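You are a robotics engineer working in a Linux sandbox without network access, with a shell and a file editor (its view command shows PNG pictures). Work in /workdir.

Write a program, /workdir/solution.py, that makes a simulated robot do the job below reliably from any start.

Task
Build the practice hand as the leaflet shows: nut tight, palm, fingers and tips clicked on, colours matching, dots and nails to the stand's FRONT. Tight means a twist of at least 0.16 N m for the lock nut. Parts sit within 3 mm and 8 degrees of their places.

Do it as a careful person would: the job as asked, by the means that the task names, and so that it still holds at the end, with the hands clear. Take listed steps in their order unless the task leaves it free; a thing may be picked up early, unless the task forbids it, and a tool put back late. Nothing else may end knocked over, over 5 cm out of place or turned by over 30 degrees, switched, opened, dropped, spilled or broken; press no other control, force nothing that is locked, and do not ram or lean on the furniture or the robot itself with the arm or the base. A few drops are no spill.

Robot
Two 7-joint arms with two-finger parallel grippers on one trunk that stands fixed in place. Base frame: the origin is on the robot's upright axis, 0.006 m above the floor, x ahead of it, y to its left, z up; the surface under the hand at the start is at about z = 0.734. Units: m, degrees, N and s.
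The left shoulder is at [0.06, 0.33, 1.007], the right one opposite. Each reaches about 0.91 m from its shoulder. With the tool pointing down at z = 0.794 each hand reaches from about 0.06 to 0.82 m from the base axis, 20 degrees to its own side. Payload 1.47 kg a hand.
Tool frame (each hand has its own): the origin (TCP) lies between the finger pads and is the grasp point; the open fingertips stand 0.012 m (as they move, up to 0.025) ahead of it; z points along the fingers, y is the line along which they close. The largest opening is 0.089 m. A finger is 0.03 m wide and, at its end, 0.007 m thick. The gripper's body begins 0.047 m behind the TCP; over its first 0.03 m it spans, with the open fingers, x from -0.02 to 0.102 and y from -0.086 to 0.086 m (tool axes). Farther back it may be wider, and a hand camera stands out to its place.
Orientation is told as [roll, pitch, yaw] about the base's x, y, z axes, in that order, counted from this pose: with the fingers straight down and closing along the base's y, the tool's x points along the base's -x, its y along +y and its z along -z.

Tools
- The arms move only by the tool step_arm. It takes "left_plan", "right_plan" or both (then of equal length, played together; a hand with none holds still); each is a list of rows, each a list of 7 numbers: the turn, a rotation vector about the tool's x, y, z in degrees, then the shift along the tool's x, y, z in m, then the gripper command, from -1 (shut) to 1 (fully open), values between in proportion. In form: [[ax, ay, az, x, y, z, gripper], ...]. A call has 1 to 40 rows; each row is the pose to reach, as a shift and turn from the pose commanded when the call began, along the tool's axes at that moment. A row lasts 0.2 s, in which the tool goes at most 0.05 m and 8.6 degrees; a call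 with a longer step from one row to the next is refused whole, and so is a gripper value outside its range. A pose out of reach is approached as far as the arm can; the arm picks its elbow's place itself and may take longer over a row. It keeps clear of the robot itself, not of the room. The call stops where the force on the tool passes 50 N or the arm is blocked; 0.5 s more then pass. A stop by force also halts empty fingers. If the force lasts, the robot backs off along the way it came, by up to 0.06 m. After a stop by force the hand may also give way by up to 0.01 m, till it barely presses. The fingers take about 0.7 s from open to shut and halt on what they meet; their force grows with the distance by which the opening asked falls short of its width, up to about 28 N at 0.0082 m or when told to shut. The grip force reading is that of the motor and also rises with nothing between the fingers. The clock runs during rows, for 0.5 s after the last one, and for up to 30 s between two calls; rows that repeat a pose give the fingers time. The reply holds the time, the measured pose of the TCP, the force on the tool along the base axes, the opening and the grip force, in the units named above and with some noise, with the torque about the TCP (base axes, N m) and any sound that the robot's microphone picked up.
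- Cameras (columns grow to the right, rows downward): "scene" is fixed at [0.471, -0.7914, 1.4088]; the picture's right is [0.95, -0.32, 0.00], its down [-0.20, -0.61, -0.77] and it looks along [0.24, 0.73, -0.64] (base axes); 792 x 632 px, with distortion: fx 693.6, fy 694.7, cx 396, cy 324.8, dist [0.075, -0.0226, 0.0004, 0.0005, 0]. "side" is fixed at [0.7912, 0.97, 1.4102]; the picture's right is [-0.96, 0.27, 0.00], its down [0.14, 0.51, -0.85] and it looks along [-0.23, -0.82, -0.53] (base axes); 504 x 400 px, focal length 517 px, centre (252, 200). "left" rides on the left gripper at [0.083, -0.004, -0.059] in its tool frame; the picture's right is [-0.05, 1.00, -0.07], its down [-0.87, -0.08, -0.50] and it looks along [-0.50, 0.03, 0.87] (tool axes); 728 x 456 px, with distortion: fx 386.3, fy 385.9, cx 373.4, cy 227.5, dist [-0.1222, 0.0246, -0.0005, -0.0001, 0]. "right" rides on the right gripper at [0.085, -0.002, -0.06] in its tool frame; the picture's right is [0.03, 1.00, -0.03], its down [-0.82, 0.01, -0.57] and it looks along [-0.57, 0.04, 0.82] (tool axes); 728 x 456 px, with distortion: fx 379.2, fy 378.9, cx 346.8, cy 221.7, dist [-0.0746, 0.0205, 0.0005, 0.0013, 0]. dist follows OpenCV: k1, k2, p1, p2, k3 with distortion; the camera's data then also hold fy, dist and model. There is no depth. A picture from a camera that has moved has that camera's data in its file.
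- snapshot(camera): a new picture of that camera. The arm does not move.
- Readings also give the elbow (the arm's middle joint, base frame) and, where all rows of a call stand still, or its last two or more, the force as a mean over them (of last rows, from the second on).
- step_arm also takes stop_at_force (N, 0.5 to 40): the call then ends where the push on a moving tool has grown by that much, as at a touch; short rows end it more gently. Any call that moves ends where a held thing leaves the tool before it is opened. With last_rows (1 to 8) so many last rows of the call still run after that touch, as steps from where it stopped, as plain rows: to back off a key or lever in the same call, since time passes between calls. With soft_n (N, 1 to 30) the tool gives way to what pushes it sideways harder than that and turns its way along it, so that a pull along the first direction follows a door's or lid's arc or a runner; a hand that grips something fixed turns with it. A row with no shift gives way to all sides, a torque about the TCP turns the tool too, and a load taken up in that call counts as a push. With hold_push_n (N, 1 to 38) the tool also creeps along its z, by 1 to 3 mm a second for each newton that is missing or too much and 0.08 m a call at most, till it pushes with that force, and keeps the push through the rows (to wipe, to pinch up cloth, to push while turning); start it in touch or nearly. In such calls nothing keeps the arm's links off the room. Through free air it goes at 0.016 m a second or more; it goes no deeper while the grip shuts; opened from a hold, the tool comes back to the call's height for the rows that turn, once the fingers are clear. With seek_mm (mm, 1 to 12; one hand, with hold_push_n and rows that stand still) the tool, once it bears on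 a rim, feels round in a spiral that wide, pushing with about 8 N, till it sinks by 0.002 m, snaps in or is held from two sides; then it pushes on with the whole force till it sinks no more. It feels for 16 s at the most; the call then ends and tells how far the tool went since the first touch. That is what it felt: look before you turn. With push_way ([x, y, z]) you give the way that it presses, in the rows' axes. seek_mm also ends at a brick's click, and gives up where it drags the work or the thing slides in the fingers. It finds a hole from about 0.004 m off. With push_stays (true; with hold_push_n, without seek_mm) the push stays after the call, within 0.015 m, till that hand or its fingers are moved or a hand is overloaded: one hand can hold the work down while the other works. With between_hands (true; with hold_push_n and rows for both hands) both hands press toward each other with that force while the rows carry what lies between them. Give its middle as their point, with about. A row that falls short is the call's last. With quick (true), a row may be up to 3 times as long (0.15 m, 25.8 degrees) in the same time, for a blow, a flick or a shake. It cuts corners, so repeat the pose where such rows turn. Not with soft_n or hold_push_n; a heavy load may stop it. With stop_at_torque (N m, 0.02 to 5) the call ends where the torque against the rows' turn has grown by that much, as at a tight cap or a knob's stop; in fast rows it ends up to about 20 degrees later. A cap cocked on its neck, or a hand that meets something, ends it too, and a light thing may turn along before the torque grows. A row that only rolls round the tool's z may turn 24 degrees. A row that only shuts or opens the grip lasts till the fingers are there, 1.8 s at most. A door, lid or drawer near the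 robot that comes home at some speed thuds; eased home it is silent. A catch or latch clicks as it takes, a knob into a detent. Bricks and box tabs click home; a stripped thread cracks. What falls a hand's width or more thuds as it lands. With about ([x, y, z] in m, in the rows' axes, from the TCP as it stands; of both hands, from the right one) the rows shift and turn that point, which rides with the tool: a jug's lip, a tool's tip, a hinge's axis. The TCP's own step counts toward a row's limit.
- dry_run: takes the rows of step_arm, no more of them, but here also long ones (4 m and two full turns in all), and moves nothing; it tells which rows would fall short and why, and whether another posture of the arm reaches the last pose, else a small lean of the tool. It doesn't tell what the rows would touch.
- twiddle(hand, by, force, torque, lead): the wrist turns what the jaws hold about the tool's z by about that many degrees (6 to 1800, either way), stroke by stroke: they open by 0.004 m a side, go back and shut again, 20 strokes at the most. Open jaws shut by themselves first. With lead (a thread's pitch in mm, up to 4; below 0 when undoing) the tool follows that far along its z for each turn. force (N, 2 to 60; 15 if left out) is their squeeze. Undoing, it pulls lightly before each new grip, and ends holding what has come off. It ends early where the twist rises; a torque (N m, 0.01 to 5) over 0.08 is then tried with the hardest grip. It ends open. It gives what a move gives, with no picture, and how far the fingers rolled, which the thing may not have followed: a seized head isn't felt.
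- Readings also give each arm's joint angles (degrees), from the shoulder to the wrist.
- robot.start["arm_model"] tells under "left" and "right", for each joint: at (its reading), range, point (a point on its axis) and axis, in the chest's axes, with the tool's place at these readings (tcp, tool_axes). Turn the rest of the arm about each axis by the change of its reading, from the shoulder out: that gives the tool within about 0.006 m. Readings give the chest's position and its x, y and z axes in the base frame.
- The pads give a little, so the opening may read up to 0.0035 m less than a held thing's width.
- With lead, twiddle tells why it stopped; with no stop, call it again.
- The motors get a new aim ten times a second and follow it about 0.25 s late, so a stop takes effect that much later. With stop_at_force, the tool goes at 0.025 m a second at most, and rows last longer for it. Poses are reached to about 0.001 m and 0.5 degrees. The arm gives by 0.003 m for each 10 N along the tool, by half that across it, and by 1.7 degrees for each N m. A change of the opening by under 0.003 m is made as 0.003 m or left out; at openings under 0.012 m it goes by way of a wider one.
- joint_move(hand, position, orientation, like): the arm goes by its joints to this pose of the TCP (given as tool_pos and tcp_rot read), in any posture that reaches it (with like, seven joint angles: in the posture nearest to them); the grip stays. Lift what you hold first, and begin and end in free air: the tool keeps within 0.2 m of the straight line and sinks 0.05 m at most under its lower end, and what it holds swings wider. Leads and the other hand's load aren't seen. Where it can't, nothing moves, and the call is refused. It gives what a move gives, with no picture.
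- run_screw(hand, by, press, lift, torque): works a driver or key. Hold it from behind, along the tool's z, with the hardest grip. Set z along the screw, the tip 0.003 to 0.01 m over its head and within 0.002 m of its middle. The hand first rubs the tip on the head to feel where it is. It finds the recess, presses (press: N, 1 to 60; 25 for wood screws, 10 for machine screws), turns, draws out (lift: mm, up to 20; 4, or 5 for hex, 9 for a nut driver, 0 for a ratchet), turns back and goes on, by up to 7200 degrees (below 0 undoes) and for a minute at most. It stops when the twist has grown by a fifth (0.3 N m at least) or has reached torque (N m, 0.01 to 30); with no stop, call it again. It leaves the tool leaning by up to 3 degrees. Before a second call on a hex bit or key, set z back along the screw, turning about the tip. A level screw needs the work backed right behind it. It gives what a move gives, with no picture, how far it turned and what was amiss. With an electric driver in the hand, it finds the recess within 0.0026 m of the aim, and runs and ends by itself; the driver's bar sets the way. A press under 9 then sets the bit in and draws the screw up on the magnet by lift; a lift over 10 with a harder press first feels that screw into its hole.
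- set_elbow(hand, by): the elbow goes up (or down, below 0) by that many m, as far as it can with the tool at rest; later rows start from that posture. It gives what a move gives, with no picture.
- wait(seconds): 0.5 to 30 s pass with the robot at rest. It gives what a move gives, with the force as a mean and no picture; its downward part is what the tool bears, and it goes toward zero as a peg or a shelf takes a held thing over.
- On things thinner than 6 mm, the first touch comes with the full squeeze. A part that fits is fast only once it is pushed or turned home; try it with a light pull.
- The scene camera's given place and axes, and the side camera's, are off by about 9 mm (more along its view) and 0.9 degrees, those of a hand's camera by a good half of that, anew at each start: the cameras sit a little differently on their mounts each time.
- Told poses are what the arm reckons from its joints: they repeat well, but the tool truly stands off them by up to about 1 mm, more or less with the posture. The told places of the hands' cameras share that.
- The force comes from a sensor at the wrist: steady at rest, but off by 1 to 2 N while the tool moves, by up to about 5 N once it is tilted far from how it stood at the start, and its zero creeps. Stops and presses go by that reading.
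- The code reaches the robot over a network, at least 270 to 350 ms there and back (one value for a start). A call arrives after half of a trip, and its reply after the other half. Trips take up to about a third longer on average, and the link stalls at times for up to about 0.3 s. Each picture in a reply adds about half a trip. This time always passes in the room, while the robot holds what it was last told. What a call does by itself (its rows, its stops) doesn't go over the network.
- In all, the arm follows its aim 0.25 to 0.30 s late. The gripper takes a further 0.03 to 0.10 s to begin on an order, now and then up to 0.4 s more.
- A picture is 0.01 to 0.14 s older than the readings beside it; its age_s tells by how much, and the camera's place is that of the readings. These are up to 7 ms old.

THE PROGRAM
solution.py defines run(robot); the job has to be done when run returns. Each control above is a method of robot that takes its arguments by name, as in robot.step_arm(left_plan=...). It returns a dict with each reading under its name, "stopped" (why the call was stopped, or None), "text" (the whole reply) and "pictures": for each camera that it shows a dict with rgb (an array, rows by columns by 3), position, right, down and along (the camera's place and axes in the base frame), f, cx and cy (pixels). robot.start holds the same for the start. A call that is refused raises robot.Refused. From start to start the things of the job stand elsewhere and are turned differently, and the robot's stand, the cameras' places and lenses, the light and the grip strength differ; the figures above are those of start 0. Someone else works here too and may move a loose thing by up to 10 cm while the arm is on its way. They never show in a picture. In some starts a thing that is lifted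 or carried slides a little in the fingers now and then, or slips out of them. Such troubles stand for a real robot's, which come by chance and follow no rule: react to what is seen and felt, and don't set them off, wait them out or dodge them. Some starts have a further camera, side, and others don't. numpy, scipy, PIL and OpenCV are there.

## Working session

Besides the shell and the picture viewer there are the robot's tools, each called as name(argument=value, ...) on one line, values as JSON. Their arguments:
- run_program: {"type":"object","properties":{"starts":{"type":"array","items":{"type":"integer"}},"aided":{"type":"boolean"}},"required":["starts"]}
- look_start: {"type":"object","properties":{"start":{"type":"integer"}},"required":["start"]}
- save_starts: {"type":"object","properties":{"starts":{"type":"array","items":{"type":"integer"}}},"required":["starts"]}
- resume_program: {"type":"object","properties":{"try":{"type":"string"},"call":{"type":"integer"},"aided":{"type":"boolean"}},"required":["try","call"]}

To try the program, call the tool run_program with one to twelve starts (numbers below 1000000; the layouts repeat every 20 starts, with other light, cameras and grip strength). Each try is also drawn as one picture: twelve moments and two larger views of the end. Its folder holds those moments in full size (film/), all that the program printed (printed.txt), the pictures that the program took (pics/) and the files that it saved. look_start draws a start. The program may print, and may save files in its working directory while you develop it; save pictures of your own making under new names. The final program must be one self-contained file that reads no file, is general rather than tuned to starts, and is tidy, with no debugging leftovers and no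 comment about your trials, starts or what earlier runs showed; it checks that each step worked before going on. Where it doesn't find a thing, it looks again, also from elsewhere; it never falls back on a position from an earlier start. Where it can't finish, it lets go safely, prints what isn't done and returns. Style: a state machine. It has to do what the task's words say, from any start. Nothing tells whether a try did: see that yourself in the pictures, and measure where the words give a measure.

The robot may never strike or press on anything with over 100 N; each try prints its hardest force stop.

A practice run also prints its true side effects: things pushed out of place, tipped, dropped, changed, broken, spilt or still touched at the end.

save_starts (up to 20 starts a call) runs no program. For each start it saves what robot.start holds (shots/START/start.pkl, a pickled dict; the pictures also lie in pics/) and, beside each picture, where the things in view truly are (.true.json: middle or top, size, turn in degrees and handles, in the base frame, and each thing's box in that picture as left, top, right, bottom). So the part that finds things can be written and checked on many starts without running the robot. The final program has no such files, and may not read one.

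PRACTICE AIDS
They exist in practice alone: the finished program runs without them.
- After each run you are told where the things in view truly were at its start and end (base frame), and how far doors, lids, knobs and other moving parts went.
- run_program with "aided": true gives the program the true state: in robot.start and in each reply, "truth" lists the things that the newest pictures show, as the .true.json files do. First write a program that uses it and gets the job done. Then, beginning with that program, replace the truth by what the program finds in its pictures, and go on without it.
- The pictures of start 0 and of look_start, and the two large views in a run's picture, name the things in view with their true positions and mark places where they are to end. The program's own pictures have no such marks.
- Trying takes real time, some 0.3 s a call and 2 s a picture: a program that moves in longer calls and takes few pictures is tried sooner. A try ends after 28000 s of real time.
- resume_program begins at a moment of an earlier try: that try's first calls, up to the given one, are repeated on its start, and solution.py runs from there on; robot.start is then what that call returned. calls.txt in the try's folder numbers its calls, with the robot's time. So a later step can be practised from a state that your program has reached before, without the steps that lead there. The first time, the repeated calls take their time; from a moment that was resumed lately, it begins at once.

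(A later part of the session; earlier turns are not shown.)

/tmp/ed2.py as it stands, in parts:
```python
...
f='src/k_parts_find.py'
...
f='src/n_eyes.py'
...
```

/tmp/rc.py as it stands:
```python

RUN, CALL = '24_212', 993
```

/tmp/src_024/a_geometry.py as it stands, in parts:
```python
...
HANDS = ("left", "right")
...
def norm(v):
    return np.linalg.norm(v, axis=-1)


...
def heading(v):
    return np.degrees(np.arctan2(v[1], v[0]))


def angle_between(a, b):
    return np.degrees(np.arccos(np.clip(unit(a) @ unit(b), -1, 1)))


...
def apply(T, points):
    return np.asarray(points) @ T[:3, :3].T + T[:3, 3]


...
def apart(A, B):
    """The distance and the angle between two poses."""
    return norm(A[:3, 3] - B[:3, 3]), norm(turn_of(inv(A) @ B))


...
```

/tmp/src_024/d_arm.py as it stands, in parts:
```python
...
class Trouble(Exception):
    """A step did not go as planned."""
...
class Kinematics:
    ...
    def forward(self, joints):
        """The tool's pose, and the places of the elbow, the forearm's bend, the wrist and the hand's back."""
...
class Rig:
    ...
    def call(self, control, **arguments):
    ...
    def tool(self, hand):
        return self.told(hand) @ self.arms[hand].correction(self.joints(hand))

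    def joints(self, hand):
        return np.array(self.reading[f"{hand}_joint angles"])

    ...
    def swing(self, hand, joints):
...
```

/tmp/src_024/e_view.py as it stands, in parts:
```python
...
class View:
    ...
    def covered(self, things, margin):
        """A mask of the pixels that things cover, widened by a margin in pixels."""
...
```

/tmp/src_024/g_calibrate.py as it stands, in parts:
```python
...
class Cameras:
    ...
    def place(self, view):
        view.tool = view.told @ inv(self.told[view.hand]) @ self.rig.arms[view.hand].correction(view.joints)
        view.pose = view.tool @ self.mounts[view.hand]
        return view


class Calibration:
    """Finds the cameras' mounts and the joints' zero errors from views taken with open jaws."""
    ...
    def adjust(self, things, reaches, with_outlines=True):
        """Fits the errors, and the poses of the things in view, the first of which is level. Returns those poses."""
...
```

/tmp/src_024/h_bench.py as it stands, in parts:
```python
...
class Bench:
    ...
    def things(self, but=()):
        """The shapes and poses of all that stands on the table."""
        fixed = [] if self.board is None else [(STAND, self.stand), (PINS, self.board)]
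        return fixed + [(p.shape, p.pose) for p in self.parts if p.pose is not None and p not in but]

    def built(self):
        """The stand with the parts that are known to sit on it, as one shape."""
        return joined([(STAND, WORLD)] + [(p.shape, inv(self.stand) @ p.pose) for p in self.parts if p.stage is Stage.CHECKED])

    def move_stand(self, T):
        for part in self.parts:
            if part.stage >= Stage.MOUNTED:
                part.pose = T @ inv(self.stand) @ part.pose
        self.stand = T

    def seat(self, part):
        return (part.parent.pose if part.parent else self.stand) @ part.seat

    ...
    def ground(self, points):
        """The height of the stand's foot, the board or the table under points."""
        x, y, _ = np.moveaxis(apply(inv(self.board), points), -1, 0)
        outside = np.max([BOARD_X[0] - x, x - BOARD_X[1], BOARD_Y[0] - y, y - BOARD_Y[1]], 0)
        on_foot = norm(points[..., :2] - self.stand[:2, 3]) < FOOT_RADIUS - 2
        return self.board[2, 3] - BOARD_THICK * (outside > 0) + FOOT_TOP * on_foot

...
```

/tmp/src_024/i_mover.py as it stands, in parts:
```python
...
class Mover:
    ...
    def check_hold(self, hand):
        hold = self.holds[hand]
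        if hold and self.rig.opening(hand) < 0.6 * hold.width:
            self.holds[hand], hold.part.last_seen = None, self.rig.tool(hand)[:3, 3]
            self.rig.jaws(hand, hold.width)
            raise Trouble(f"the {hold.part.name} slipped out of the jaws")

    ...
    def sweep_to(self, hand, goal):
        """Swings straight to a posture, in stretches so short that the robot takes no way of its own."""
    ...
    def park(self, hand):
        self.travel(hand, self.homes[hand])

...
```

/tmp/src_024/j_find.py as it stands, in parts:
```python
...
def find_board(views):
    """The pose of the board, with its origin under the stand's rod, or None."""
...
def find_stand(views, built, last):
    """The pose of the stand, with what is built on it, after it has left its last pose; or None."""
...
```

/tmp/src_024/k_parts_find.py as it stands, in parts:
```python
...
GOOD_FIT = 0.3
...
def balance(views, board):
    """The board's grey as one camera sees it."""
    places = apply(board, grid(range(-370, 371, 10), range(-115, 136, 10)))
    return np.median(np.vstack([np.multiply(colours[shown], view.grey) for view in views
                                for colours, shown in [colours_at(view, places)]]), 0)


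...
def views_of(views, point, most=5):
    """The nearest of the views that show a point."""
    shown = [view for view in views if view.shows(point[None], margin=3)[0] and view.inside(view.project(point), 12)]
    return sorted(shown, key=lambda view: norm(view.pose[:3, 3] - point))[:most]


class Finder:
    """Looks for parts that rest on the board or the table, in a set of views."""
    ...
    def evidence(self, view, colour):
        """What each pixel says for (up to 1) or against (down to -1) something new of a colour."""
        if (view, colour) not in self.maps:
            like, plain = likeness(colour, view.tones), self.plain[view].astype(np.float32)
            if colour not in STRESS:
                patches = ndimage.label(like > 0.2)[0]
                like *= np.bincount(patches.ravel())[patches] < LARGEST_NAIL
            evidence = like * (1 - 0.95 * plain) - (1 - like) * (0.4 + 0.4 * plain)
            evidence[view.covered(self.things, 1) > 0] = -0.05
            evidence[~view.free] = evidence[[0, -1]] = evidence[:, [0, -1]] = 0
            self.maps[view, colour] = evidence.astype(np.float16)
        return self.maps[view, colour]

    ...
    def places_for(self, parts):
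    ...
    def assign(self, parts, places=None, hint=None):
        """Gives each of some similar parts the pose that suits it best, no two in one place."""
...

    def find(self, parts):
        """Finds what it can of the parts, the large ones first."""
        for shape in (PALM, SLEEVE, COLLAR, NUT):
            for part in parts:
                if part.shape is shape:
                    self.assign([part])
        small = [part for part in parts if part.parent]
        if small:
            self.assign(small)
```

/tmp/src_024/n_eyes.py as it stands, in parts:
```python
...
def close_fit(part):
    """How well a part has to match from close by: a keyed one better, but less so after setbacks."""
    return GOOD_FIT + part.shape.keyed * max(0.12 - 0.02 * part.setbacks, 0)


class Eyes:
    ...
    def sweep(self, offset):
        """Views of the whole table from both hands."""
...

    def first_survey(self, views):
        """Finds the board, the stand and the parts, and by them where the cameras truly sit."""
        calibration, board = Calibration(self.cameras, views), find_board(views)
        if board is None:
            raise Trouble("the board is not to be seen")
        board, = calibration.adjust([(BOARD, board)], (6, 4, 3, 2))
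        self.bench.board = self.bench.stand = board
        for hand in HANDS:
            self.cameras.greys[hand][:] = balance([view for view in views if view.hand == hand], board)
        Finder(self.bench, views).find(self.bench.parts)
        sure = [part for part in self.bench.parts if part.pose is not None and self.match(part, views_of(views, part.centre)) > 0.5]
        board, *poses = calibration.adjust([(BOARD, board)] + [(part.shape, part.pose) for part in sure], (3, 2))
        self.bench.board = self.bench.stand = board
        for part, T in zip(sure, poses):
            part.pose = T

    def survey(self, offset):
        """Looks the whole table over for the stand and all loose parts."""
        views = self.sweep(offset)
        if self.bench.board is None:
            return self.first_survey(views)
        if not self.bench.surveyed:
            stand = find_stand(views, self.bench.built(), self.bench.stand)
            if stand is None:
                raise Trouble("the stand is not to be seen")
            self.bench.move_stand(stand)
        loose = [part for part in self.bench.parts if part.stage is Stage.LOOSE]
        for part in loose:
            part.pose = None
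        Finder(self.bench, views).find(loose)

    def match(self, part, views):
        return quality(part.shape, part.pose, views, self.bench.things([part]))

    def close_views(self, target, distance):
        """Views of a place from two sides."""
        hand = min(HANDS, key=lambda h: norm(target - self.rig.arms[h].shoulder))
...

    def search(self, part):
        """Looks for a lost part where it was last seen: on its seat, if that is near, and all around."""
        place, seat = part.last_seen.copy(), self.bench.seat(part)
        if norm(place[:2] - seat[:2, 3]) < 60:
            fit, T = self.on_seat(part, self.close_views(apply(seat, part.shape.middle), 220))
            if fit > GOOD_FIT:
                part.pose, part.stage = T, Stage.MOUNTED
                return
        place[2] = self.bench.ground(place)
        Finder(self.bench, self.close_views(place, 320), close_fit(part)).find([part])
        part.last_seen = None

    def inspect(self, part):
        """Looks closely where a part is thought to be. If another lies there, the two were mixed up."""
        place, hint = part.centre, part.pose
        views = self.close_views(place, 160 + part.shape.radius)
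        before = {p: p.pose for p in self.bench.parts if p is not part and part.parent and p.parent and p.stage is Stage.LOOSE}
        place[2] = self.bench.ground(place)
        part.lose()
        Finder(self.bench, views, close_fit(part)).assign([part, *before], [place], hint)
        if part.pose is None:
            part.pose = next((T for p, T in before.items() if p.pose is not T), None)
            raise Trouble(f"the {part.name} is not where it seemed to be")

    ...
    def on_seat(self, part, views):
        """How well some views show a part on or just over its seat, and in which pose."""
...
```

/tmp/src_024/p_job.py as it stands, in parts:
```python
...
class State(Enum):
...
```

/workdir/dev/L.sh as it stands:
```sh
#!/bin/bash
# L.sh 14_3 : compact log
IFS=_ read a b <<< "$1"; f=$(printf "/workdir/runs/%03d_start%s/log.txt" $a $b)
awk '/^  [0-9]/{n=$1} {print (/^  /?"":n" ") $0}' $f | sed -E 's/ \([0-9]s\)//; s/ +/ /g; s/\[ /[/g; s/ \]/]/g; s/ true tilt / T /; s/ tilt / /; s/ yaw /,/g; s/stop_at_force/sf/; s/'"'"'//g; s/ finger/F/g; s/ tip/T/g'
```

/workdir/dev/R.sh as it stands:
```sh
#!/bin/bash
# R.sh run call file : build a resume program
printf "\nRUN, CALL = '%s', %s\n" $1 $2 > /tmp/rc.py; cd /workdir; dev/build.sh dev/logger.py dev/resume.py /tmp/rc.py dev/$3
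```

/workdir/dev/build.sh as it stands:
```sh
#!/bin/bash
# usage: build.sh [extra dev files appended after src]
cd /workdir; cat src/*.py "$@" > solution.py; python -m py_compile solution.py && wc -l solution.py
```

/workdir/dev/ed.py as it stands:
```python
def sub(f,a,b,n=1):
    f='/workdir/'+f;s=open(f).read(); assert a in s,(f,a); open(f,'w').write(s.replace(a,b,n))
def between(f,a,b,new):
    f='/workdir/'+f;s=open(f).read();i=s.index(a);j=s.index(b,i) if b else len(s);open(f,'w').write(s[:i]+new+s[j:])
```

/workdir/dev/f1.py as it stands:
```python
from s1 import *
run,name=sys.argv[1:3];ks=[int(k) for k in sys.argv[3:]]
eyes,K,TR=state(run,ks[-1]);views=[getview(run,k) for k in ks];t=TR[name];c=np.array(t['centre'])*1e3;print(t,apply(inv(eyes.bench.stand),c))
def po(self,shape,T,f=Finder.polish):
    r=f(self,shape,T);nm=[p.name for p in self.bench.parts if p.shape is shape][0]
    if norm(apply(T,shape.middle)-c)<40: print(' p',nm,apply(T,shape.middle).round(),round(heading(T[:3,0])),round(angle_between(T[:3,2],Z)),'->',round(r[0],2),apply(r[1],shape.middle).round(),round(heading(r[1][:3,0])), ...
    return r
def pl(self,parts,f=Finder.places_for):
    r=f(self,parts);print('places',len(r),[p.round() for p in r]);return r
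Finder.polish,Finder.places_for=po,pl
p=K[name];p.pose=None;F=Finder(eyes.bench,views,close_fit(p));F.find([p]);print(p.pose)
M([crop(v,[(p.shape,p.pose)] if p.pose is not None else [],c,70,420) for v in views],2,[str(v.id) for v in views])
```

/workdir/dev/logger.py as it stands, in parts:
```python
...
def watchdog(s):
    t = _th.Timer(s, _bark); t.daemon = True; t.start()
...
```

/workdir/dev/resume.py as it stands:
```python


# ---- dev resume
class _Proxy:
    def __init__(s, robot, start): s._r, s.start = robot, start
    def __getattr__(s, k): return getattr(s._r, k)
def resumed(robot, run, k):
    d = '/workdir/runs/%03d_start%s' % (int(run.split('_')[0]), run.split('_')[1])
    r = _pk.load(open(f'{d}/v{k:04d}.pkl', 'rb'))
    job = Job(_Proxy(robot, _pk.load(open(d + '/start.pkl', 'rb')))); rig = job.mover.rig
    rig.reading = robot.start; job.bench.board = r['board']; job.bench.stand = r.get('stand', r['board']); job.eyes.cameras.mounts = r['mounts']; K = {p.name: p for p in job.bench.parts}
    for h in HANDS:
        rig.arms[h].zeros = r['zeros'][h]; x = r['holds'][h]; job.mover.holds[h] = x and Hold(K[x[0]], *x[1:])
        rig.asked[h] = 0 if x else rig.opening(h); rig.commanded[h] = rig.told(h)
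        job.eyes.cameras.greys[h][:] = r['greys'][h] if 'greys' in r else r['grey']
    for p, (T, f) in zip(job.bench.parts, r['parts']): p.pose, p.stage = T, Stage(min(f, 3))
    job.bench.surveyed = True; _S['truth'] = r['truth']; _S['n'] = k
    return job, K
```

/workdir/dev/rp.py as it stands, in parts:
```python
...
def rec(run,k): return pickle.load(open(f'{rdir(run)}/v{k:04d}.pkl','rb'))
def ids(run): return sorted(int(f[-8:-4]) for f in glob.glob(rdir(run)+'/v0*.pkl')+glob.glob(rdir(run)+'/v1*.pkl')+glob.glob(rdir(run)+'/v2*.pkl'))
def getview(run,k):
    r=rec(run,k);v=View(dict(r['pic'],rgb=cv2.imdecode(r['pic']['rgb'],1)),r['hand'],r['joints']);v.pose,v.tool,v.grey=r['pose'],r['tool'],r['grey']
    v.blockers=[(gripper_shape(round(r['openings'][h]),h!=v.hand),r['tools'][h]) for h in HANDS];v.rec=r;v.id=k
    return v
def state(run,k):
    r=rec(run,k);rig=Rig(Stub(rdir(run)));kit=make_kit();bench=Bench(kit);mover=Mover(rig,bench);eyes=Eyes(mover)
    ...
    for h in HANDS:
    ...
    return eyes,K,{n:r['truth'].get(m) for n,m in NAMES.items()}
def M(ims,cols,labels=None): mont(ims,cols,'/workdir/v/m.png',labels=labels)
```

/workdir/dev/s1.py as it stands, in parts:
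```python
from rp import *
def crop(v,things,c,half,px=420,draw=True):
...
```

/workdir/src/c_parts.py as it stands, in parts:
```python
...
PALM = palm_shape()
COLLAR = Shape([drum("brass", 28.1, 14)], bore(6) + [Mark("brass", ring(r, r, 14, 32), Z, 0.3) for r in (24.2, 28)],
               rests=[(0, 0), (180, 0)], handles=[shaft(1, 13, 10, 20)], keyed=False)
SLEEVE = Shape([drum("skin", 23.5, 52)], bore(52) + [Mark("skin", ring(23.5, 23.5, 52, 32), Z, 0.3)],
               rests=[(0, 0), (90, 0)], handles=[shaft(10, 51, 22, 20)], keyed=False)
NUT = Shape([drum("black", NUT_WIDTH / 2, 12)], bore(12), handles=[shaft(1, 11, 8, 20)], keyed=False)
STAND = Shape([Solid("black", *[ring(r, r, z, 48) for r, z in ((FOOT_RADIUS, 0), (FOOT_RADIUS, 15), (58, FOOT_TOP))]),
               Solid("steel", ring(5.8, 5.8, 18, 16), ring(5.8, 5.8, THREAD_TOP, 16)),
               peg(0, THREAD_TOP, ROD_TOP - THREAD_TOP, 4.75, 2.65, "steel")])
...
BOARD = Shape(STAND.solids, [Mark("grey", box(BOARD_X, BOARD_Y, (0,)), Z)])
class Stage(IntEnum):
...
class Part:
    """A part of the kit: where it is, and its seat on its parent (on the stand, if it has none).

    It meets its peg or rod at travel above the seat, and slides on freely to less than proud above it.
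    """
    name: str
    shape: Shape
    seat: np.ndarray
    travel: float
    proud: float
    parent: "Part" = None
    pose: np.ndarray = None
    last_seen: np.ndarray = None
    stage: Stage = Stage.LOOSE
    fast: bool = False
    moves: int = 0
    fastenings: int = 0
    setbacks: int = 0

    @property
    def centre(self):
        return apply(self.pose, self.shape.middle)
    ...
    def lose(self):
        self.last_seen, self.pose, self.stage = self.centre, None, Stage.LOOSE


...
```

View /workdir/v/m.png

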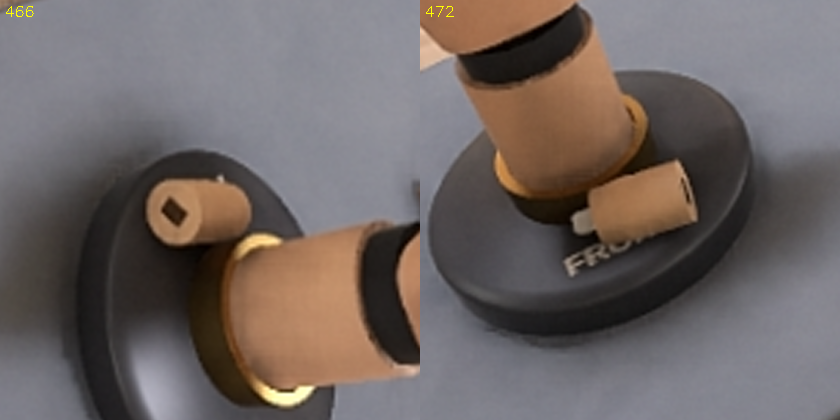

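```bash
cd /workdir/dev && python - <<'E'
from ed import *
sub('src/k_parts_find.py','''            evidence[view.covered(self.things, 1) > 0] = -0.05
''','''            known = [thing for thing in self.things if thing[0] is not STAND or colour in ("black", "hole")]
            evidence[view.covered(known, 1) > 0] = -0.05
''')
E
timeout 200 python f1.py 24_200 "thumb finger" 466 472; timeout 300 python s3.py 24_200 "thumb finger" 542; cat ../src/e_view.py | sed -n 1,104p
```

```text
{'name': 'practice thumb', 'centre': [0.653, 0.011, 0.772], 'size': [0.021, 0.02, 0.039], 'yaw': 161.0, 'tilt': 94, 'foot_top_z': [0.756, 0.788]} [  7.42 -41.85  30.14]
places 5 [array([648.,   6., 760.]), array([711., 304., 742.]), array([559.,  70., 734.]), array([520.,  93., 734.]), array([561., 100., 734.])]
 p thumb finger [648.   2. 771.] -177 90 -> 0.24 [650.   2. 772.] -112 85
 p thumb finger [648.   2. 771.] 22 98 -> 0.25 [650.   2. 772.] -50 86
 p thumb finger [656.  13. 770.] 150 90 -> 0.5 [653.  10. 772.] 157 94
 p thumb finger [656.  13. 771.] 150 86 -> 0.5 [653.  10. 772.] 158 94
 p thumb finger [648.   2. 780.] 105 0 -> 0.15 [650.   0. 776.] 110 8
 p thumb finger [648.   6. 770.] 60 90 -> 0 [651.   4. 770.] 64 84
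 p thumb finger [648.   6. 771.] 61 100 -> 0 [650.   5. 771.] 59 95
 p thumb finger [648.   2. 771.] 120 90 -> 0.17 [648.   0. 770.] -25 99
 p thumb finger [648.   2. 771.] 165 76 -> 0 [652.   0. 770.] 164 73
[[ -0.89  -0.25   0.39 645.75]
 [  0.36   0.18   0.92  -7.43]
 [ -0.3    0.95  -0.07 773.35]
 [  0.     0.     0.     1.  ]]
{'name': 'practice thumb', 'centre': [0.653, 0.011, 0.772], 'size': [0.021, 0.02, 0.039], 'yaw': 161.0, 'tilt': 94, 'foot_top_z': [0.756, 0.788]} [  6.49 -42.82  30.14]
[(481, array([484., 199.]), True, 438), (486, array([508., 118.]), True, 543), (490, array([710., 276.]), True, 553), (508, array([493., 101.]), True, 339), (517, array([342., 216.]), True, 387), (522, array([261., 174.]), True, 419), (526, array([101., 240.]), True, 435), (530, array([169., 400.]), True, 398), (535, array([332., 328.]), True, 367), (542, array([325., 240.]), True, 313)]
places 19 [array([648.,   6., 760.])]
 p thumb finger [648.  13. 771.] 18 90 -> 0.26 [651.  11. 773.] -150 92
 p thumb finger [648.  13. 772.] 23 86 -> 0.24 [650.  13. 776.] 63 77
 p thumb finger [648.   6. 771.] -162 90 -> 0.16 [650.   4. 775.] 71 103
 p thumb finger [648.   2. 780.] 60 0 -> 0.11 [650.   3. 776.] 50 9
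 p thumb finger [656.   6. 770.] 105 90 -> 0.19 [657.   7. 770.] 103 92
 p thumb finger [656.   6. 775.] 105 76 -> 0 [657.   6. 772.] 109 74
 p index finger [648.  10. 769.] 3 90 -> 0.2 [651.  10. 770.] -178 91
 p index finger [648.  10. 772.] 19 82 -> 0.2 [651.  10. 770.] 23 85
 p index finger [648.   6. 769.] -15 90 -> 0.1 [653.   8. 770.] -17 74
 p index finger [648.   6. 770.] -16 97 -> 0.18 [653.   8. 771.] -23 105
 p index finger [648.   2. 788.] 45 0 -> 0 [650.   3. 786.] 43 3
 p middle finger [653.  19. 770.] 3 90 -> 0 [655.  22. 768.] -127 99
 p middle finger [653.  19. 772.] 0 86 -> 0 [656.  22. 771.] -18 90
 p middle finger [648.  -3. 769.] -15 90 -> 0 [648.  -2. 772.] -22 81
 p middle finger [648.  -3. 768.] -15 104 -> 0.15 [648.  -3. 771.] -23 97
 p ring finger [653.  18. 769.] 165 90 -> 0.13 [655.  18. 768.] 162 103
 p ring finger [653.  18. 771.] 165 86 -> 0 [655.  19. 770.] 164 95
 p ring finger [648.   6. 769.] -15 90 -> 0 [652.   8. 766.] -18 83
 p ring finger [648.   6. 770.] -16 96 -> 0 [652.   8. 768.] -17 100
 p little finger [652.  17. 768.] 3 90 -> 0.23 [652.  17. 770.] 119 87
 p little finger [648.   2. 768.] 30 90 -> 0.22 [648.   4. 771.] 57 85
 p little finger [648.   2. 769.] -169 96 -> 0.2 [647.   3. 771.] -173 98
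 p little finger [656.  -2. 768.] -72 90 -> 0 [659.  -4. 768.] -9 88
 p little finger [656.  -2. 769.] 0 76 -> 0 [660.  -4. 769.] -1 78
 p thumb tip [648.   9. 770.] 154 94 -> 0.25 [652.   7. 771.] 135 102
 p thumb tip [648.   9. 771.] 171 87 -> 0.26 [651.   8. 771.] 153 96
 p index tip [645.   6. 769.] -19 94 -> 0.13 [649.   4. 774.] 9 100
 p index tip [645.   6. 770.] -11 101 -> 0.16 [649.   5. 773.] -7 99
 p middle tip [652.   9. 769.] 161 94 -> 0.17 [652.   7. 772.] 154 92
 p middle tip [652.   9. 769.] 140 89 -> 0.16 [652.   7. 771.] 161 93
 p middle tip [645.   2. 769.] -34 94 -> 0 [646.   1. 771.] -30 94
 p middle tip [645.   2. 770.] -12 107 -> 0 [647.   1. 770.] -17 103
['thumb finger']
# ---------------------------------------------------------------- pictures

# Each colour's ranges of hue, saturation and lightness, reckoned from the board's grey.
COLOURS = {"skin": ((-64, -24), (0.17, 0.5), (-0.4, 2)), "brass": ((-95, -60), (0.45, 3), (-0.9, 2)),
           "black": ((-180, 180), (-1, 0.08), (-4, -0.33)), "white": ((-180, 180), (-1, 0.14), (0.2, 2)),
           "steel": ((-180, 180), (-1, 0.1), (-4, 2)), "hole": ((-180, 180), (-1, 3), (-4, -0.3)),
           "red": ((-22, 10), (0.55, 3), (-0.9, 0.6)), "pink": ((3, 26), (0.3, 0.75), (0.0, 2)),
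           "purple": ((38, 70), (0.2, 3), (-1.2, 0.7)), "teal": ((155, 215), (0.12, 3), (-1.2, 0.7)),
           "yellow": ((-95, -66), (0.42, 3), (-0.5, 2))}


def within(value, low, high, soft):
    """1 inside a range, falling to 0 over soft beyond it."""
    return np.clip(1 + np.minimum(value - low, high - value) / soft, 0, 1)


class View:
    """One picture with its camera."""

    def __init__(self, picture, hand=None, joints=None):
        self.hand, self.joints, self.tool = hand, joints, None
        self.rgb = np.ascontiguousarray(picture["rgb"], np.uint8)
        self.smooth = cv2.GaussianBlur(self.rgb.astype(np.float32), (0, 0), 0.7)
        self.size = np.array(self.rgb.shape[1::-1])
        self.focal = np.array([picture["f"], picture.get("fy", picture["f"])])
        self.centre = np.array([picture["cx"], picture["cy"]]) - 0.5
        self.dist = np.array(picture.get("dist", np.zeros(5)), float)
        axes = np.c_[picture["right"], picture["down"], picture["along"]]
        self.told = pose(Rotation.from_matrix(axes).as_matrix(), np.array(picture["position"]) * 1e3)
        self.pose = self.told
        self.grey, self.shade = np.ones(3), 0.0
        self.blockers = []

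    def project(self, points, base=WORLD):
        c = apply(inv(self.pose) @ base, points)
        depth = np.maximum(c[..., 2], 1.0)
        x, y = np.clip(c[..., 0] / depth, -2.5, 2.5), np.clip(c[..., 1] / depth, -2.5, 2.5)
        k1, k2, p1, p2, k3 = self.dist
        r = np.minimum(x * x + y * y, 2.5)
        gain = 1 + r * (k1 + r * (k2 + r * k3)) + 2 * (p1 * y + p2 * x)
        return np.stack([x * gain + p2 * r, y * gain + p1 * r], -1) * self.focal + self.centre

    def rays(self, pixels):
        """The directions of pixels, in the camera's axes."""
        flat = ((np.asarray(pixels, float) - self.centre) / self.focal).reshape(-1, 1, 2)
        flat = cv2.undistortPointsIter(flat, np.eye(3), self.dist, None, None, (3, 30, 1e-8))
        return unit(np.c_[flat[:, 0], np.ones(len(flat))])

    def inside(self, pixels, border=3):
        return ((pixels > border) & (pixels < self.size - 1 - border)).all(-1)

    def shows(self, points, others=(), margin=1.0):
        """Which of the points are in the picture and behind no gripper or other thing."""
        shown = self.inside(self.project(points))
        eye, middle = self.pose[:3, 3], points.mean(0)
        spread = norm(points - middle).max() + margin
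        for shape, T in (*self.blockers, *others):
            back = inv(T)
            here, at, local = apply(back, eye), apply(back, middle), apply(back, points)
            way = unit(at - here)
            for solid in shape.solids:
                off = solid.middle - here
                if off @ off - (off @ way) ** 2 < (solid.radius + spread) ** 2:
                    shown &= ~solid.crossed(local, here, margin)
        return shown

    def covered(self, things, margin):
        """A mask of the pixels that things cover, widened by a margin in pixels."""
        mask = np.zeros(self.rgb.shape[:2], np.uint8)
        for shape, T in things:
            for solid in shape.solids:
                if apply(inv(self.pose) @ T, solid.corners)[:, 2].min() > 2:
                    hull = cv2.convexHull(self.project(solid.corners, T).round().astype(np.int32))
                    cv2.fillConvexPoly(mask, hull, 1)
                    cv2.polylines(mask, [hull], True, 1, 2 * margin + 1)
        return mask

    @cached_property
    def free(self):
        return self.covered(self.blockers, 4) == 0

    def sample(self, pixels):
        """The colours at pixels, scaled so that the board's grey is 1."""
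        flat = pixels.astype(np.float32).reshape(len(pixels), -1, 2)
        colours = cv2.remap(self.smooth, flat, None, cv2.INTER_LINEAR, borderMode=cv2.BORDER_REPLICATE)
        return colours.reshape(pixels.shape[:-1] + (3,)) / np.float32(self.grey)

    @cached_property
    def tones(self):
        """Each pixel's redness, blueness and lightness, as logarithms."""
        red, green, blue = cv2.split(np.log(self.smooth / np.float32(self.grey) + np.float32(0.05)))
        return cv2.merge([red - green, blue - green, np.maximum(red, np.maximum(green, blue))])


def likeness(colour, tones, shade=0.0):
    """How well tones match a colour, which may be darker by shade, from 0 to 1."""
    hues, saturations, lightnesses = COLOURS[colour]
    redness, blueness, lightness = np.moveaxis(tones, -1, 0)
    middle = sum(hues) / 2
    return (within(middle + wrap(heading((redness, blueness)) - middle), *hues, 10)
            * within(np.hypot(redness, blueness), *saturations, max(0.06, 0.3 * saturations[0]))
            * within(lightness, lightnesses[0] - shade, lightnesses[1], 0.2))
```

```bash
cd /workdir/dev && python - <<'E'
from ed import *
sub('src/c_parts.py','''    last_seen: np.ndarray = None
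''','''    leads: tuple = ()
''')
sub('src/c_parts.py','''    It meets its peg or rod at travel above the seat, and slides on freely to less than proud above it.
''','''    It meets its peg or rod at travel above the seat, and is surely on it at less than proud above it.
    Its leads are the places where it may be while its pose is not known.
''')
sub('src/c_parts.py','self.last_seen, self.pose, self.stage = self.centre, None, Stage.LOOSE','self.leads, self.pose, self.stage = (self.centre,), None, Stage.LOOSE')
sub('src/i_mover.py','self.holds[hand], hold.part.last_seen = None, self.rig.tool(hand)[:3, 3]','self.holds[hand], hold.part.leads = None, (self.rig.tool(hand)[:3, 3],)')
sub('src/k_parts_find.py','''        """Finds what it can of the parts, the large ones first."""''','''        """Finds what it can of the parts, the large ones first. Returns the places where each of the others may be."""''')
sub('src/k_parts_find.py','''        if small:
            self.assign(small)
''','''        if small:
            self.assign(small)
        self.things, self.maps = self.bench.things(), {}
        return {part: self.places_for([part]) for part in parts if part.pose is None}
''')
E
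grep -n "last_seen" ../src/*.py *.py; ./L.sh 24_200 | awk '$1<=72' | grep snap | awk '{printf "%s ",$1}'; timeout 300 python s3.py 24_200 "ring finger" 542 | cut -c1-200 | head -20; timeout 100 python w1.py 24_200 | grep -i "ring" | cut -c1-250
```

```text
../src/n_eyes.py:105:        place, seat = part.last_seen.copy(), self.bench.seat(part)
../src/n_eyes.py:113:        part.last_seen = None
../src/p_job.py:58:        if part.pose is None and part.last_seen is not None:
11 18 23 29 33 40 48 52 56 62 66 72 {'name': 'practice ring finger', 'centre': [0.719, 0.305, 0.75], 'size': [0.018, 0.017, 0.058], 'yaw': 86.0, 'tilt': 90, 'foot_top_z': [0.742, 0.759]} [-291.37    2.71    8.14]
[(481, array([223., 167.]), True, 453), (486, array([298., 182.]), True, 385), (490, array([470., 182.]), True, 412), (497, array([460., 288.]), True, 358), (501, array([388., 228.]), True, 389), (508
places 19 [array([713., 306., 742.]), array([741., 304., 742.])]
 p thumb finger [710. 306. 752.] 108 90 -> 0.35 [710. 305. 751.] 161 87
 p thumb finger [724. 306. 752.] -72 90 -> 0.16 [725. 305. 749.] 179 97
 p index finger [717. 306. 750.] -90 90 -> 0.62 [719. 305. 750.] -94 90
 p index finger [726. 306. 751.] -72 90 -> 0.31 [728. 304. 750.] 128 92
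 p middle finger [722. 306. 751.] 108 90 -> 0.55 [723. 305. 750.] 150 89
 p middle finger [726. 306. 750.] 90 90 -> 0.27 [726. 304. 750.] 86 86
 p ring finger [717. 306. 750.] -90 90 -> 0.75 [719. 305. 750.] -94 89
 p ring finger [730. 306. 750.] 90 90 -> 0.38 [729. 304. 750.] 86 89
 p little finger [713. 306. 749.] -90 90 -> 0.53 [715. 305. 751.] -94 90
 p little finger [724. 306. 749.] 90 90 -> 0.36 [725. 305. 751.] 86 87
 p thumb finger [727. 304. 752.] -72 90 -> 0.21 [726. 305. 750.] 83 90
 p thumb finger [727. 304. 752.] -90 90 -> 0.18 [728. 303. 751.] -83 89
 p index finger [725. 304. 750.] -90 90 -> 0.62 [721. 305. 750.] -94 89
 p index finger [725. 304. 751.] -72 90 -> 0.3 [727. 304. 750.] 137 93
 p middle finger [728. 304. 750.] 90 90 -> 0.27 [726. 304. 750.] 87 86
 p middle finger [724. 304. 751.] 108 90 -> 0.56 [723. 305. 750.] 180 89
 p ring finger [729. 304. 750.] 90 90 -> 0.38 [729. 304. 750.] 86 89
```

```bash
cd /workdir/dev && cat > f2.py <<'E'
from s1 import *
run='24_200';prev=None
for k in ids(run)[:40]:
    t=rec(run,k)['truth'].get('practice ring finger')
    s=t and (t['centre'],t['tilt'],t['yaw'])
    if s!=prev: print(k,s)
    prev=s
ks=[11,18,23,29,33,40];views=[getview(run,k) for k in ks];c=np.array([719,305,750.])
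M([crop(v,[],c,50,260,False) for v in views],3,[str(k) for k in ks])
E
timeout 100 python f2.py
```

```text
11 ([0.754, 0.286, 0.771], 0, 0.0)
98 ([0.754, 0.286, 0.771], 0, -1.0)
```

View /workdir/v/m.png

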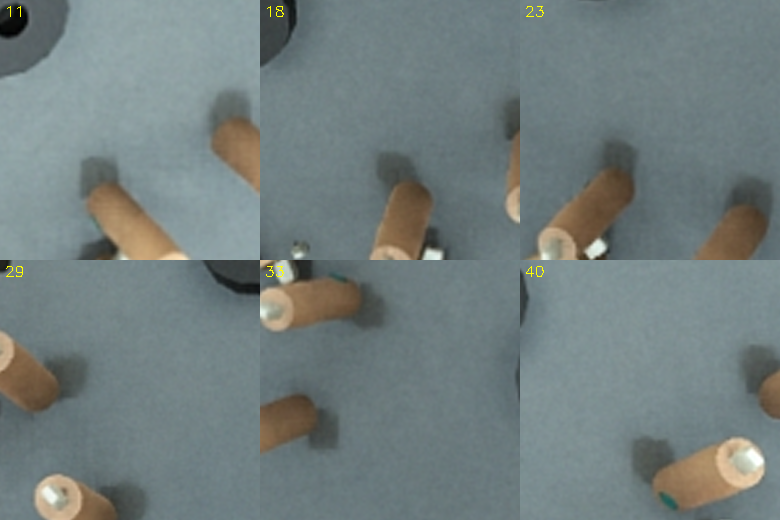

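```bash
cd /workdir/dev && cat > f3.py <<'E'
from s1 import *
run,name=sys.argv[1:3];ks=ids(run)[:12]
eyes,K,TR=state(run,ks[-1]);t=TR[name];c=np.array(t['centre'])*1e3;print(t)
views=[getview(run,k) for k in ks]
for v in views: v.grey=eyes.cameras.greys[v.hand]; eyes.cameras.views.append(v) if hasattr(eyes.cameras,'views') else 0
def po(self,shape,T,f=Finder.polish):
    r=f(self,shape,T);nm=[p.name for p in self.bench.parts if p.shape is shape][0]
    if norm(apply(T,shape.middle)-c)<40: print(' p',nm,apply(T,shape.middle).round(),round(heading(T[:3,0])),round(angle_between(T[:3,2],Z)),'->',round(r[0],2),apply(r[1],shape.middle).round(),round(heading(r[1][:3,0])),round(angle_between(r[1][:3,2],Z)))
    return r
def pl(self,parts,f=Finder.places_for):
    r=f(self,parts);print('places',parts[0].name,len(r),[(i,p.round()) for i,p in enumerate(r) if norm(p-c)<60]);return r
Finder.polish,Finder.places_for=po,pl
eyes.first_survey(views)
print([p.name for p in K.values() if p.pose is None])
E
timeout 400 python f3.py 24_200 "ring finger" | cut -c1-200
```

```text
{'name': 'practice ring finger', 'centre': [0.754, 0.286, 0.771], 'size': [0.018, 0.017, 0.058], 'yaw': 0.0, 'tilt': 0, 'foot_top_z': [0.742, 0.8]}
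places palm 4 [(2, array([784., 271., 742.]))]
places sleeve 4 [(1, array([784., 271., 742.]))]
 p sleeve [775. 284. 765.] -120 90 -> 0 [776. 285. 766.] -117 92
 p sleeve [766. 275. 765.] 90 90 -> 0 [768. 276. 770.] 81 82
 p sleeve [770. 271. 765.] -165 90 -> 0 [772. 273. 765.] -167 83
places collar 1 []
places nut 3 []
places thumb finger 18 [(2, array([790., 271., 742.]))]
 p thumb finger [790. 271. 761.] 120 0 -> 0.1 [790. 273. 768.] 117 7
 p middle finger [781. 275. 751.] 78 90 -> 0.18 [777. 278. 752.] -52 92
 p ring finger [777. 275. 750.] -120 90 -> 0.18 [779. 276. 753.] -126 93
places ring finger 5 [(0, array([763., 288., 742.]))]
['ring finger']
```

```bash
cd /workdir/dev && python - <<'E'
from ed import *
between('src/k_parts_find.py','    def find(self',None,'''    def find(self, parts):
        """Finds what it can of the parts: the large ones first, then the small ones, then those that others distracted from."""
        groups = [[part] for shape in (PALM, SLEEVE, COLLAR, NUT) for part in parts if part.shape is shape]
        groups.append([part for part in parts if part.parent])
        for group in groups * min(len(parts), 2):
            if missing := [part for part in group if part.pose is None]:
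                self.assign(missing)

    def leads(self, part):
        """The places that are most worth a closer look for a part that was not found."""
        self.things, self.maps = self.bench.things(), {}
        return tuple(self.places_for([part]))


''')
between('src/n_eyes.py','    def first_survey(','    def match(','''    def first_survey(self, views):
        """Finds the board, the stand and the parts, and by them where the cameras truly sit."""
        calibration, board = Calibration(self.cameras, views), find_board(views)
        if board is None:
            raise Trouble("the board is not to be seen")
        board, = calibration.adjust([(BOARD, board)], (6, 4, 3, 2))
        self.bench.board = self.bench.stand = board
        for hand in HANDS:
            self.cameras.greys[hand][:] = balance([view for view in views if view.hand == hand], board)
        Finder(self.bench, views).find(self.bench.parts)
        sure = [part for part in self.bench.parts if part.pose is not None and self.match(part, views_of(views, part.centre)) > 0.5]
        board, *poses = calibration.adjust([(BOARD, board)] + [(part.shape, part.pose) for part in sure], (3, 2))
        self.bench.board = self.bench.stand = board
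        for part, T in zip(sure, poses):
            part.pose = T

    def later_survey(self, views):
        """Finds all loose parts anew, and the stand if that was lost."""
        if not self.bench.surveyed:
            stand = find_stand(views, self.bench.built(), self.bench.stand)
            if stand is None:
                raise Trouble("the stand is not to be seen")
            self.bench.move_stand(stand)
        loose = [part for part in self.bench.parts if part.stage is Stage.LOOSE]
        for part in loose:
            part.pose = None
        Finder(self.bench, views).find(loose)

    def survey(self, offset):
        """Looks the whole table over, and notes where to look closer for what is still missing."""
        views = self.sweep(offset)
        (self.first_survey if self.bench.board is None else self.later_survey)(views)
        for part in self.bench.parts:
            part.leads = Finder(self.bench, views).leads(part) if part.pose is None else ()

''')
between('src/n_eyes.py','    def search(','    def inspect(','''    def search(self, part):
        """Looks for a lost part at the first of its leads: on its seat, if that is near, and all around."""
        (place, *part.leads), seat = part.leads, self.bench.seat(part)
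        if norm(place[:2] - seat[:2, 3]) < 60:
            fit, T = self.on_seat(part, self.close_views(apply(seat, part.shape.middle), 220))
            if fit > GOOD_FIT:
                part.pose, part.stage = T, Stage.MOUNTED
                return
        Finder(self.bench, self.close_views(np.r_[place[:2], self.bench.ground(place)], 320), close_fit(part)).find([part])

''')
sub('src/p_job.py','''        if part.pose is None and part.last_seen is not None:
''','''        while part.pose is None and part.leads:
''')
E
timeout 400 python f3.py 24_200 "ring finger" | cut -c1-200 | tail -8;  timeout 300 python s3.py 24_200 "thumb finger" 542 | tail -4
```

```text
places nut 3 []
places thumb finger 18 [(2, array([790., 271., 742.]))]
 p thumb finger [790. 271. 761.] 120 0 -> 0.1 [790. 273. 768.] 117 7
 p middle finger [781. 275. 751.] 78 90 -> 0.18 [777. 278. 752.] -52 92
 p ring finger [777. 275. 750.] -120 90 -> 0.18 [779. 276. 753.] -126 93
places ring finger 5 [(0, array([763., 288., 742.]))]
 p ring finger [754. 288. 771.] -165 0 -> 0.49 [756. 287. 771.] -173 0
[]
 p thumb finger [645.   2. 771.] 123 90 -> 0 [648.   3. 769.] -118 89
 p thumb finger [645.   2. 770.] 15 104 -> 0 [648.   3. 768.] 15 105
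places 5 [array([648.,   6., 760.])]
['thumb finger']
```

```bash
cd /workdir && diff -r /tmp/src_024 src | grep -c '^[<>]'; grep -n "leads" src/*.py; dev/build.sh
```

```text
72
src/c_parts.py:105:    Its leads are the places where it may be while its pose is not known.
src/c_parts.py:114:    leads: tuple = ()
src/c_parts.py:134:        self.leads, self.pose, self.stage = (self.centre,), None, Stage.LOOSE
src/i_mover.py:45:            self.holds[hand], hold.part.leads = None, (self.rig.tool(hand)[:3, 3],)
src/k_parts_find.py:223:    def leads(self, part):
src/n_eyes.py:83:            part.leads = Finder(self.bench, views).leads(part) if part.pose is None else ()
src/n_eyes.py:108:        """Looks for a lost part at the first of its leads: on its seat, if that is near, and all around."""
src/n_eyes.py:109:        (place, *part.leads), seat = part.leads, self.bench.seat(part)
src/p_job.py:58:        while part.pose is None and part.leads:
2567 solution.py
```

```bash
cd /workdir/dev && cat > e21.py <<'E'


def run(robot):
    watchdog(1500); job, K = resumed(robot, RUN, CALL)
    p = next(p for p in job.bench.parts if p.stage < Stage.CHECKED)
    p.leads = (np.array([670., 0, 900]),); p.setbacks = 1
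    job.mover.rig.call('wait', seconds=1)
    f = job.choose
    job.choose = lambda: State.FINISH if p.stage is Stage.CHECKED or p.setbacks > 4 else f()
    job.run()
E
./R.sh 24_200 472 e21.py
```

```text
2692 solution.py
```

resume_program(try="024_start200", call=472, aided=true)

```text
start 200: the program ran to its end; ended at 1165 s after 152 calls; force stops 0; side effects: none; picture: runs/026_start200/film.png
truly, at the start (base frame, m): wrist collar middle [0.56, 0.197, 0.746], turned -127.0 degrees; wrist sleeve middle [0.517, -0.298, 0.764], turned 105.0 degrees; lock nut middle [0.652, 0.278, 0.748], turned 5.0 degrees; practice palm middle [0.743, -0.163, 0.793], turned -94.0 degrees; practice thumb middle [0.787, 0.272, 0.752], turned -136.0 degrees; practice index finger middle [0.758, 0.341, 0.769], turned 104.0 degrees; practice middle finger middle [0.755, 0.12, 0.774], turned -98.0 degrees; practice ring finger middle [0.754, 0.286, 0.771], turned 0.0 degrees; practice little finger middle [0.746, 0.203, 0.749], turned 82.0 degrees; red nail fingertip middle [0.669, -0.256, 0.751], turned 2.0 degrees; pink nail fingertip middle [0.57, -0.179, 0.75], turned 153.0 degrees; purple nail fingertip middle [0.56, -0.105, 0.75], turned -41.0 degrees; teal nail fingertip middle [0.699, -0.319, 0.75], turned 20.0 degrees; yellow nail fingertip middle [0.71, -0.444, 0.741], turned 75.0 degrees; staff t-shirt middle [0.749, 0.561, 0.784], its own corners (two of the hem, then the upper outer ends) [[0.799, 0.657, 0.74], [0.778, 0.626, 0.739], [0.716, 0.66, 0.769], [0.731, 0.659, 0.742]], the middle of its top edge [0.724, 0.504, 0.816], 12% lying open; wash tub middle [0.743, 0.558, 0.774], turned -4.0 degrees
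truly, at the end (base frame, m): wrist collar middle [0.695, 0.014, 0.769], turned -20.0 degrees; wrist sleeve middle [0.695, 0.015, 0.794], turned 5.0 degrees; lock nut middle [0.695, 0.015, 0.826], turned -138.0 degrees; practice palm middle [0.694, 0.001, 0.885], turned -95.0 degrees; practice thumb middle [0.69, -0.046, 0.898], turned -94.0 degrees; practice index finger middle [0.758, 0.341, 0.769], turned 104.0 degrees; practice middle finger middle [0.755, 0.12, 0.774], turned -98.0 degrees; practice ring finger middle [0.719, 0.305, 0.75], turned 86.0 degrees; practice little finger middle [0.745, 0.203, 0.749], turned 82.0 degrees; red nail fingertip middle [0.668, -0.256, 0.751], turned 2.0 degrees; pink nail fingertip middle [0.57, -0.179, 0.75], turned 153.0 degrees; purple nail fingertip middle [0.56, -0.105, 0.75], turned -41.0 degrees; teal nail fingertip middle [0.699, -0.319, 0.75], turned 20.0 degrees; yellow nail fingertip middle [0.71, -0.444, 0.741], turned 75.0 degrees; guest towel middle [0.602, -0.56, 0.755], its own corners [[0.561, -0.509, 0.737], [0.616, -0.576, 0.74], [0.673, -0.665, 0.739], [0.661, -0.458, 0.739]], 35% lying open
Not done: collar, sleeve, nut, palm, index finger, middle finger, ring finger, little finger, thumb tip, index tip, middle tip, ring tip, little tip
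```

```bash
cd /workdir/dev && ./L.sh 26_200 | grep "!!\|search\|plan\|release\|inspect\|slide" | cut -c1-170; for r in 202 205 206 209 212; do d=$(ls -d ../runs/02[34]_start$r); grep -h -B3 REFUSED $d/log.txt | grep -v snap | cut -c1-330 | grep REFUSED; done
```

```text
498 search thumbF [653.2 11.1 772.9] 94.2,158.5 | err [0.2 0.1 0.9] T 94,161.0
510 inspect thumbF [653.4 11.4 772.2] 94.3,160.6 | err [0.4 0.4 0.2] T 94,161.0
510 plan thumbF: right merit 0.44 th110 ph139 w41.0 cost 0.8 to [618.6 101.3 751.9] seats=False 
529 release thumbF
547 inspect thumbF [628.4 119.3 752.4] 94.0,157.8 | err [0.4 0.3 0.4] T 94,158.0
547 plan (10s) thumbF: left merit -0.02 th60 ph130 w20.3 cost 2.7 to [585. -27.9 741.9] seats=False 
567 release thumbF
583 inspect thumbF [584.8 -28.9 761.8] 0.1,-55.5 | err [-0.2 0.1 0.8] T 0,-55.0
583 plan thumbF: right merit 0.98 th30 ph0 w19.5 cost -2.4 to [690.5 -46.1 878.1] seats=True 
611 slide_on thumbF k0 True off [-0.2 0. 1.4]
614 release thumbF clicks 1 off [-0. -0.1 0.3]
990 REFUSED joint_move was refused: it found no way there; nothing moved ([25.0, 8.0, -36.0, 131.0, -84.0, -16.0, 56.0], [35.0, 16.0, -39.0, 113.0, -57.0, 13.0, 60.0])
841 REFUSED joint_move was refused: it found no way there; nothing moved ([39.0, 23.0, -6.0, 128.0, 79.0, -34.0, -34.0], [18.0, -9.0, 3.0, 128.0, 66.0, -4.0, -50.0])
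1213 REFUSED joint_move was refused: it found no way there; nothing moved ([84.0, 66.0, -43.0, 103.0, 56.0, -27.0, 20.0], [90.0, 89.0, -49.0, 90.0, 63.0, -38.0, 15.0])
954 REFUSED joint_move was refused: it found no way there; nothing moved ([51.0, 16.0, -25.0, 134.0, 62.0, -30.0, -17.0], [27.0, -2.0, -11.0, 127.0, 52.0, 3.0, -37.0])
1405 REFUSED joint_move was refused: it found no way there; nothing moved ([10.0, 19.0, 22.0, 135.0, 57.0, -28.0, -40.0], [-4.0, -9.0, 27.0, 128.0, 49.0, 0.0, -53.0])
```

```bash
cd /workdir/dev && python - <<'E'
from ed import *
between('src/i_mover.py','    def sweep_to(','    def park(','''    def sweep_to(self, hand, goal, stride=40):
        """Swings straight to a posture, in stretches so short that the robot takes no way of its own."""
        start = self.rig.joints(hand)
        tools = self.rig.arms[hand].forward(np.linspace(start, goal, 9))[0]
        turned = sum(apart(A, B)[1] for A, B in itertools.pairwise(tools))
        for posture in np.linspace(start, goal, int(max(abs(goal - start).max(), 0.8 * turned) / stride) + 2)[1:]:
            try:
                stopped = self.rig.swing(hand, posture)["stopped"]
            except Refusal:
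                if stride < 5:
                    raise
                self.sweep_to(hand, posture, stride / 3)
                continue
            self.check_hold(hand)
            if stopped:
                raise Trouble(f"the {hand} arm was stopped: {stopped}")

''')
E
cat > e22.py <<'E'


def run(robot):
    watchdog(600); job, K = resumed(robot, RUN, CALL); m = job.mover
    h = next(h for h in HANDS if m.holds[h]); m.rig.call('wait', seconds=1); print(h, m.rig.joints(h))
    m.sweep_to(h, np.array([18.0, -9.0, 3.0, 128.0, 66.0, -4.0, -50.0])); print(m.rig.joints(h))
E
./L.sh 24_205 | awk '$1>=830 && $1<=842' | cut -c1-120 | grep "snap\|joint"
```

```text
 830 t1579 joint l [611.8 225. 921.4] F [0.9 -0.3 0.4] Tz0.04 w28.5 
 831 t1580 joint l [594. 218.3 872.1] F [0.5 -0.5 0.3] Tz0.08 w28.5 
 832 t1582 joint l [563.9 209.1 823.3] F [0.7 -0.3 0.5] Tz0.05 w28.5 
 834 snap left
 839 snap left
 840 t1595 joint l [595.8 218. 881.2] F [0.9 -0.2 0.] Tz0.06 w16.3 
840 841 REFUSED joint_move was refused: it found no way there; nothing moved ([39.0, 23.0, -6.0, 128.0, 79.0, -34.0, -34
840 !! put_on [ringF] n841: joint_move was refused: it found no way there; nothing moved
```

```bash
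cd /workdir/dev && ./R.sh 24_205 839 e22.py
```

```text
2694 solution.py
```

resume_program(try="024_start205", call=840, aided=true)

```text
start 205: the program ran to its end; ended at 1602 s after 5 calls; force stops 0; side effects: hand ring is still touched; picture: runs/027_start205/film.png
truly, at the start (base frame, m): wrist collar middle [0.535, 0.234, 0.755], turned -74.0 degrees; wrist sleeve middle [0.741, -0.242, 0.777], turned -115.0 degrees; lock nut middle [0.593, 0.38, 0.757], turned 112.0 degrees; practice palm middle [0.766, -0.038, 0.802], turned -85.0 degrees; practice thumb middle [0.658, 0.305, 0.761], turned -60.0 degrees; practice index finger middle [0.687, 0.464, 0.779], turned -135.0 degrees; practice middle finger middle [0.717, 0.259, 0.76], turned 123.0 degrees; practice ring finger middle [0.687, 0.41, 0.76], turned -178.0 degrees; practice little finger middle [0.705, 0.291, 0.773], turned 41.0 degrees; red nail fingertip middle [0.611, -0.082, 0.76], turned 1.0 degrees; pink nail fingertip middle [0.6, -0.185, 0.759], turned 94.0 degrees; purple nail fingertip middle [0.634, -0.023, 0.759], turned -110.0 degrees; teal nail fingertip middle [0.612, -0.29, 0.751], turned 46.0 degrees; yellow nail fingertip middle [0.554, -0.072, 0.75], turned 119.0 degrees; staff t-shirt middle [0.655, 0.677, 0.793], its own corners (two of the hem, then the upper outer ends) [[0.689, 0.78, 0.749], [0.673, 0.746, 0.749], [0.606, 0.77, 0.778], [0.621, 0.771, 0.751]], the middle of its top edge [0.639, 0.617, 0.826], 12% lying open; wash tub middle [0.649, 0.673, 0.783], turned 5.0 degrees
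truly, at the end (base frame, m): wrist collar middle [0.688, 0.129, 0.778], turned -3.0 degrees; wrist sleeve middle [0.688, 0.129, 0.803], turned -84.0 degrees; lock nut middle [0.688, 0.129, 0.835], turned 28.0 degrees; practice palm middle [0.689, 0.115, 0.894], turned -86.0 degrees; practice thumb middle [0.693, 0.068, 0.907], turned -86.0 degrees; practice index finger middle [0.691, 0.094, 0.961], turned -86.0 degrees; practice middle finger middle [0.689, 0.117, 0.966], turned -86.0 degrees; practice ring finger middle [0.643, 0.2, 1.117], turned -6.0 degrees; practice little finger middle [0.704, 0.291, 0.773], turned 41.0 degrees; red nail fingertip middle [0.61, -0.083, 0.76], turned 1.0 degrees; pink nail fingertip middle [0.599, -0.185, 0.759], turned 94.0 degrees; purple nail fingertip middle [0.633, -0.024, 0.759], turned -110.0 degrees; teal nail fingertip middle [0.612, -0.29, 0.751], turned 46.0 degrees; yellow nail fingertip middle [0.554, -0.072, 0.75], turned 119.0 degrees; practice hand stand middle [0.688, 0.129, 0.805], turned -85.0 degrees; practice hand board middle [0.699, 0.13, 0.751], turned -85.0 degrees
left [ 39.3  22.8  -6.3 128.4  78.6 -33.8 -34.1]
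[ 18.8  -8.8   2.4 127.8  67.3  -4.1 -51.5]
```

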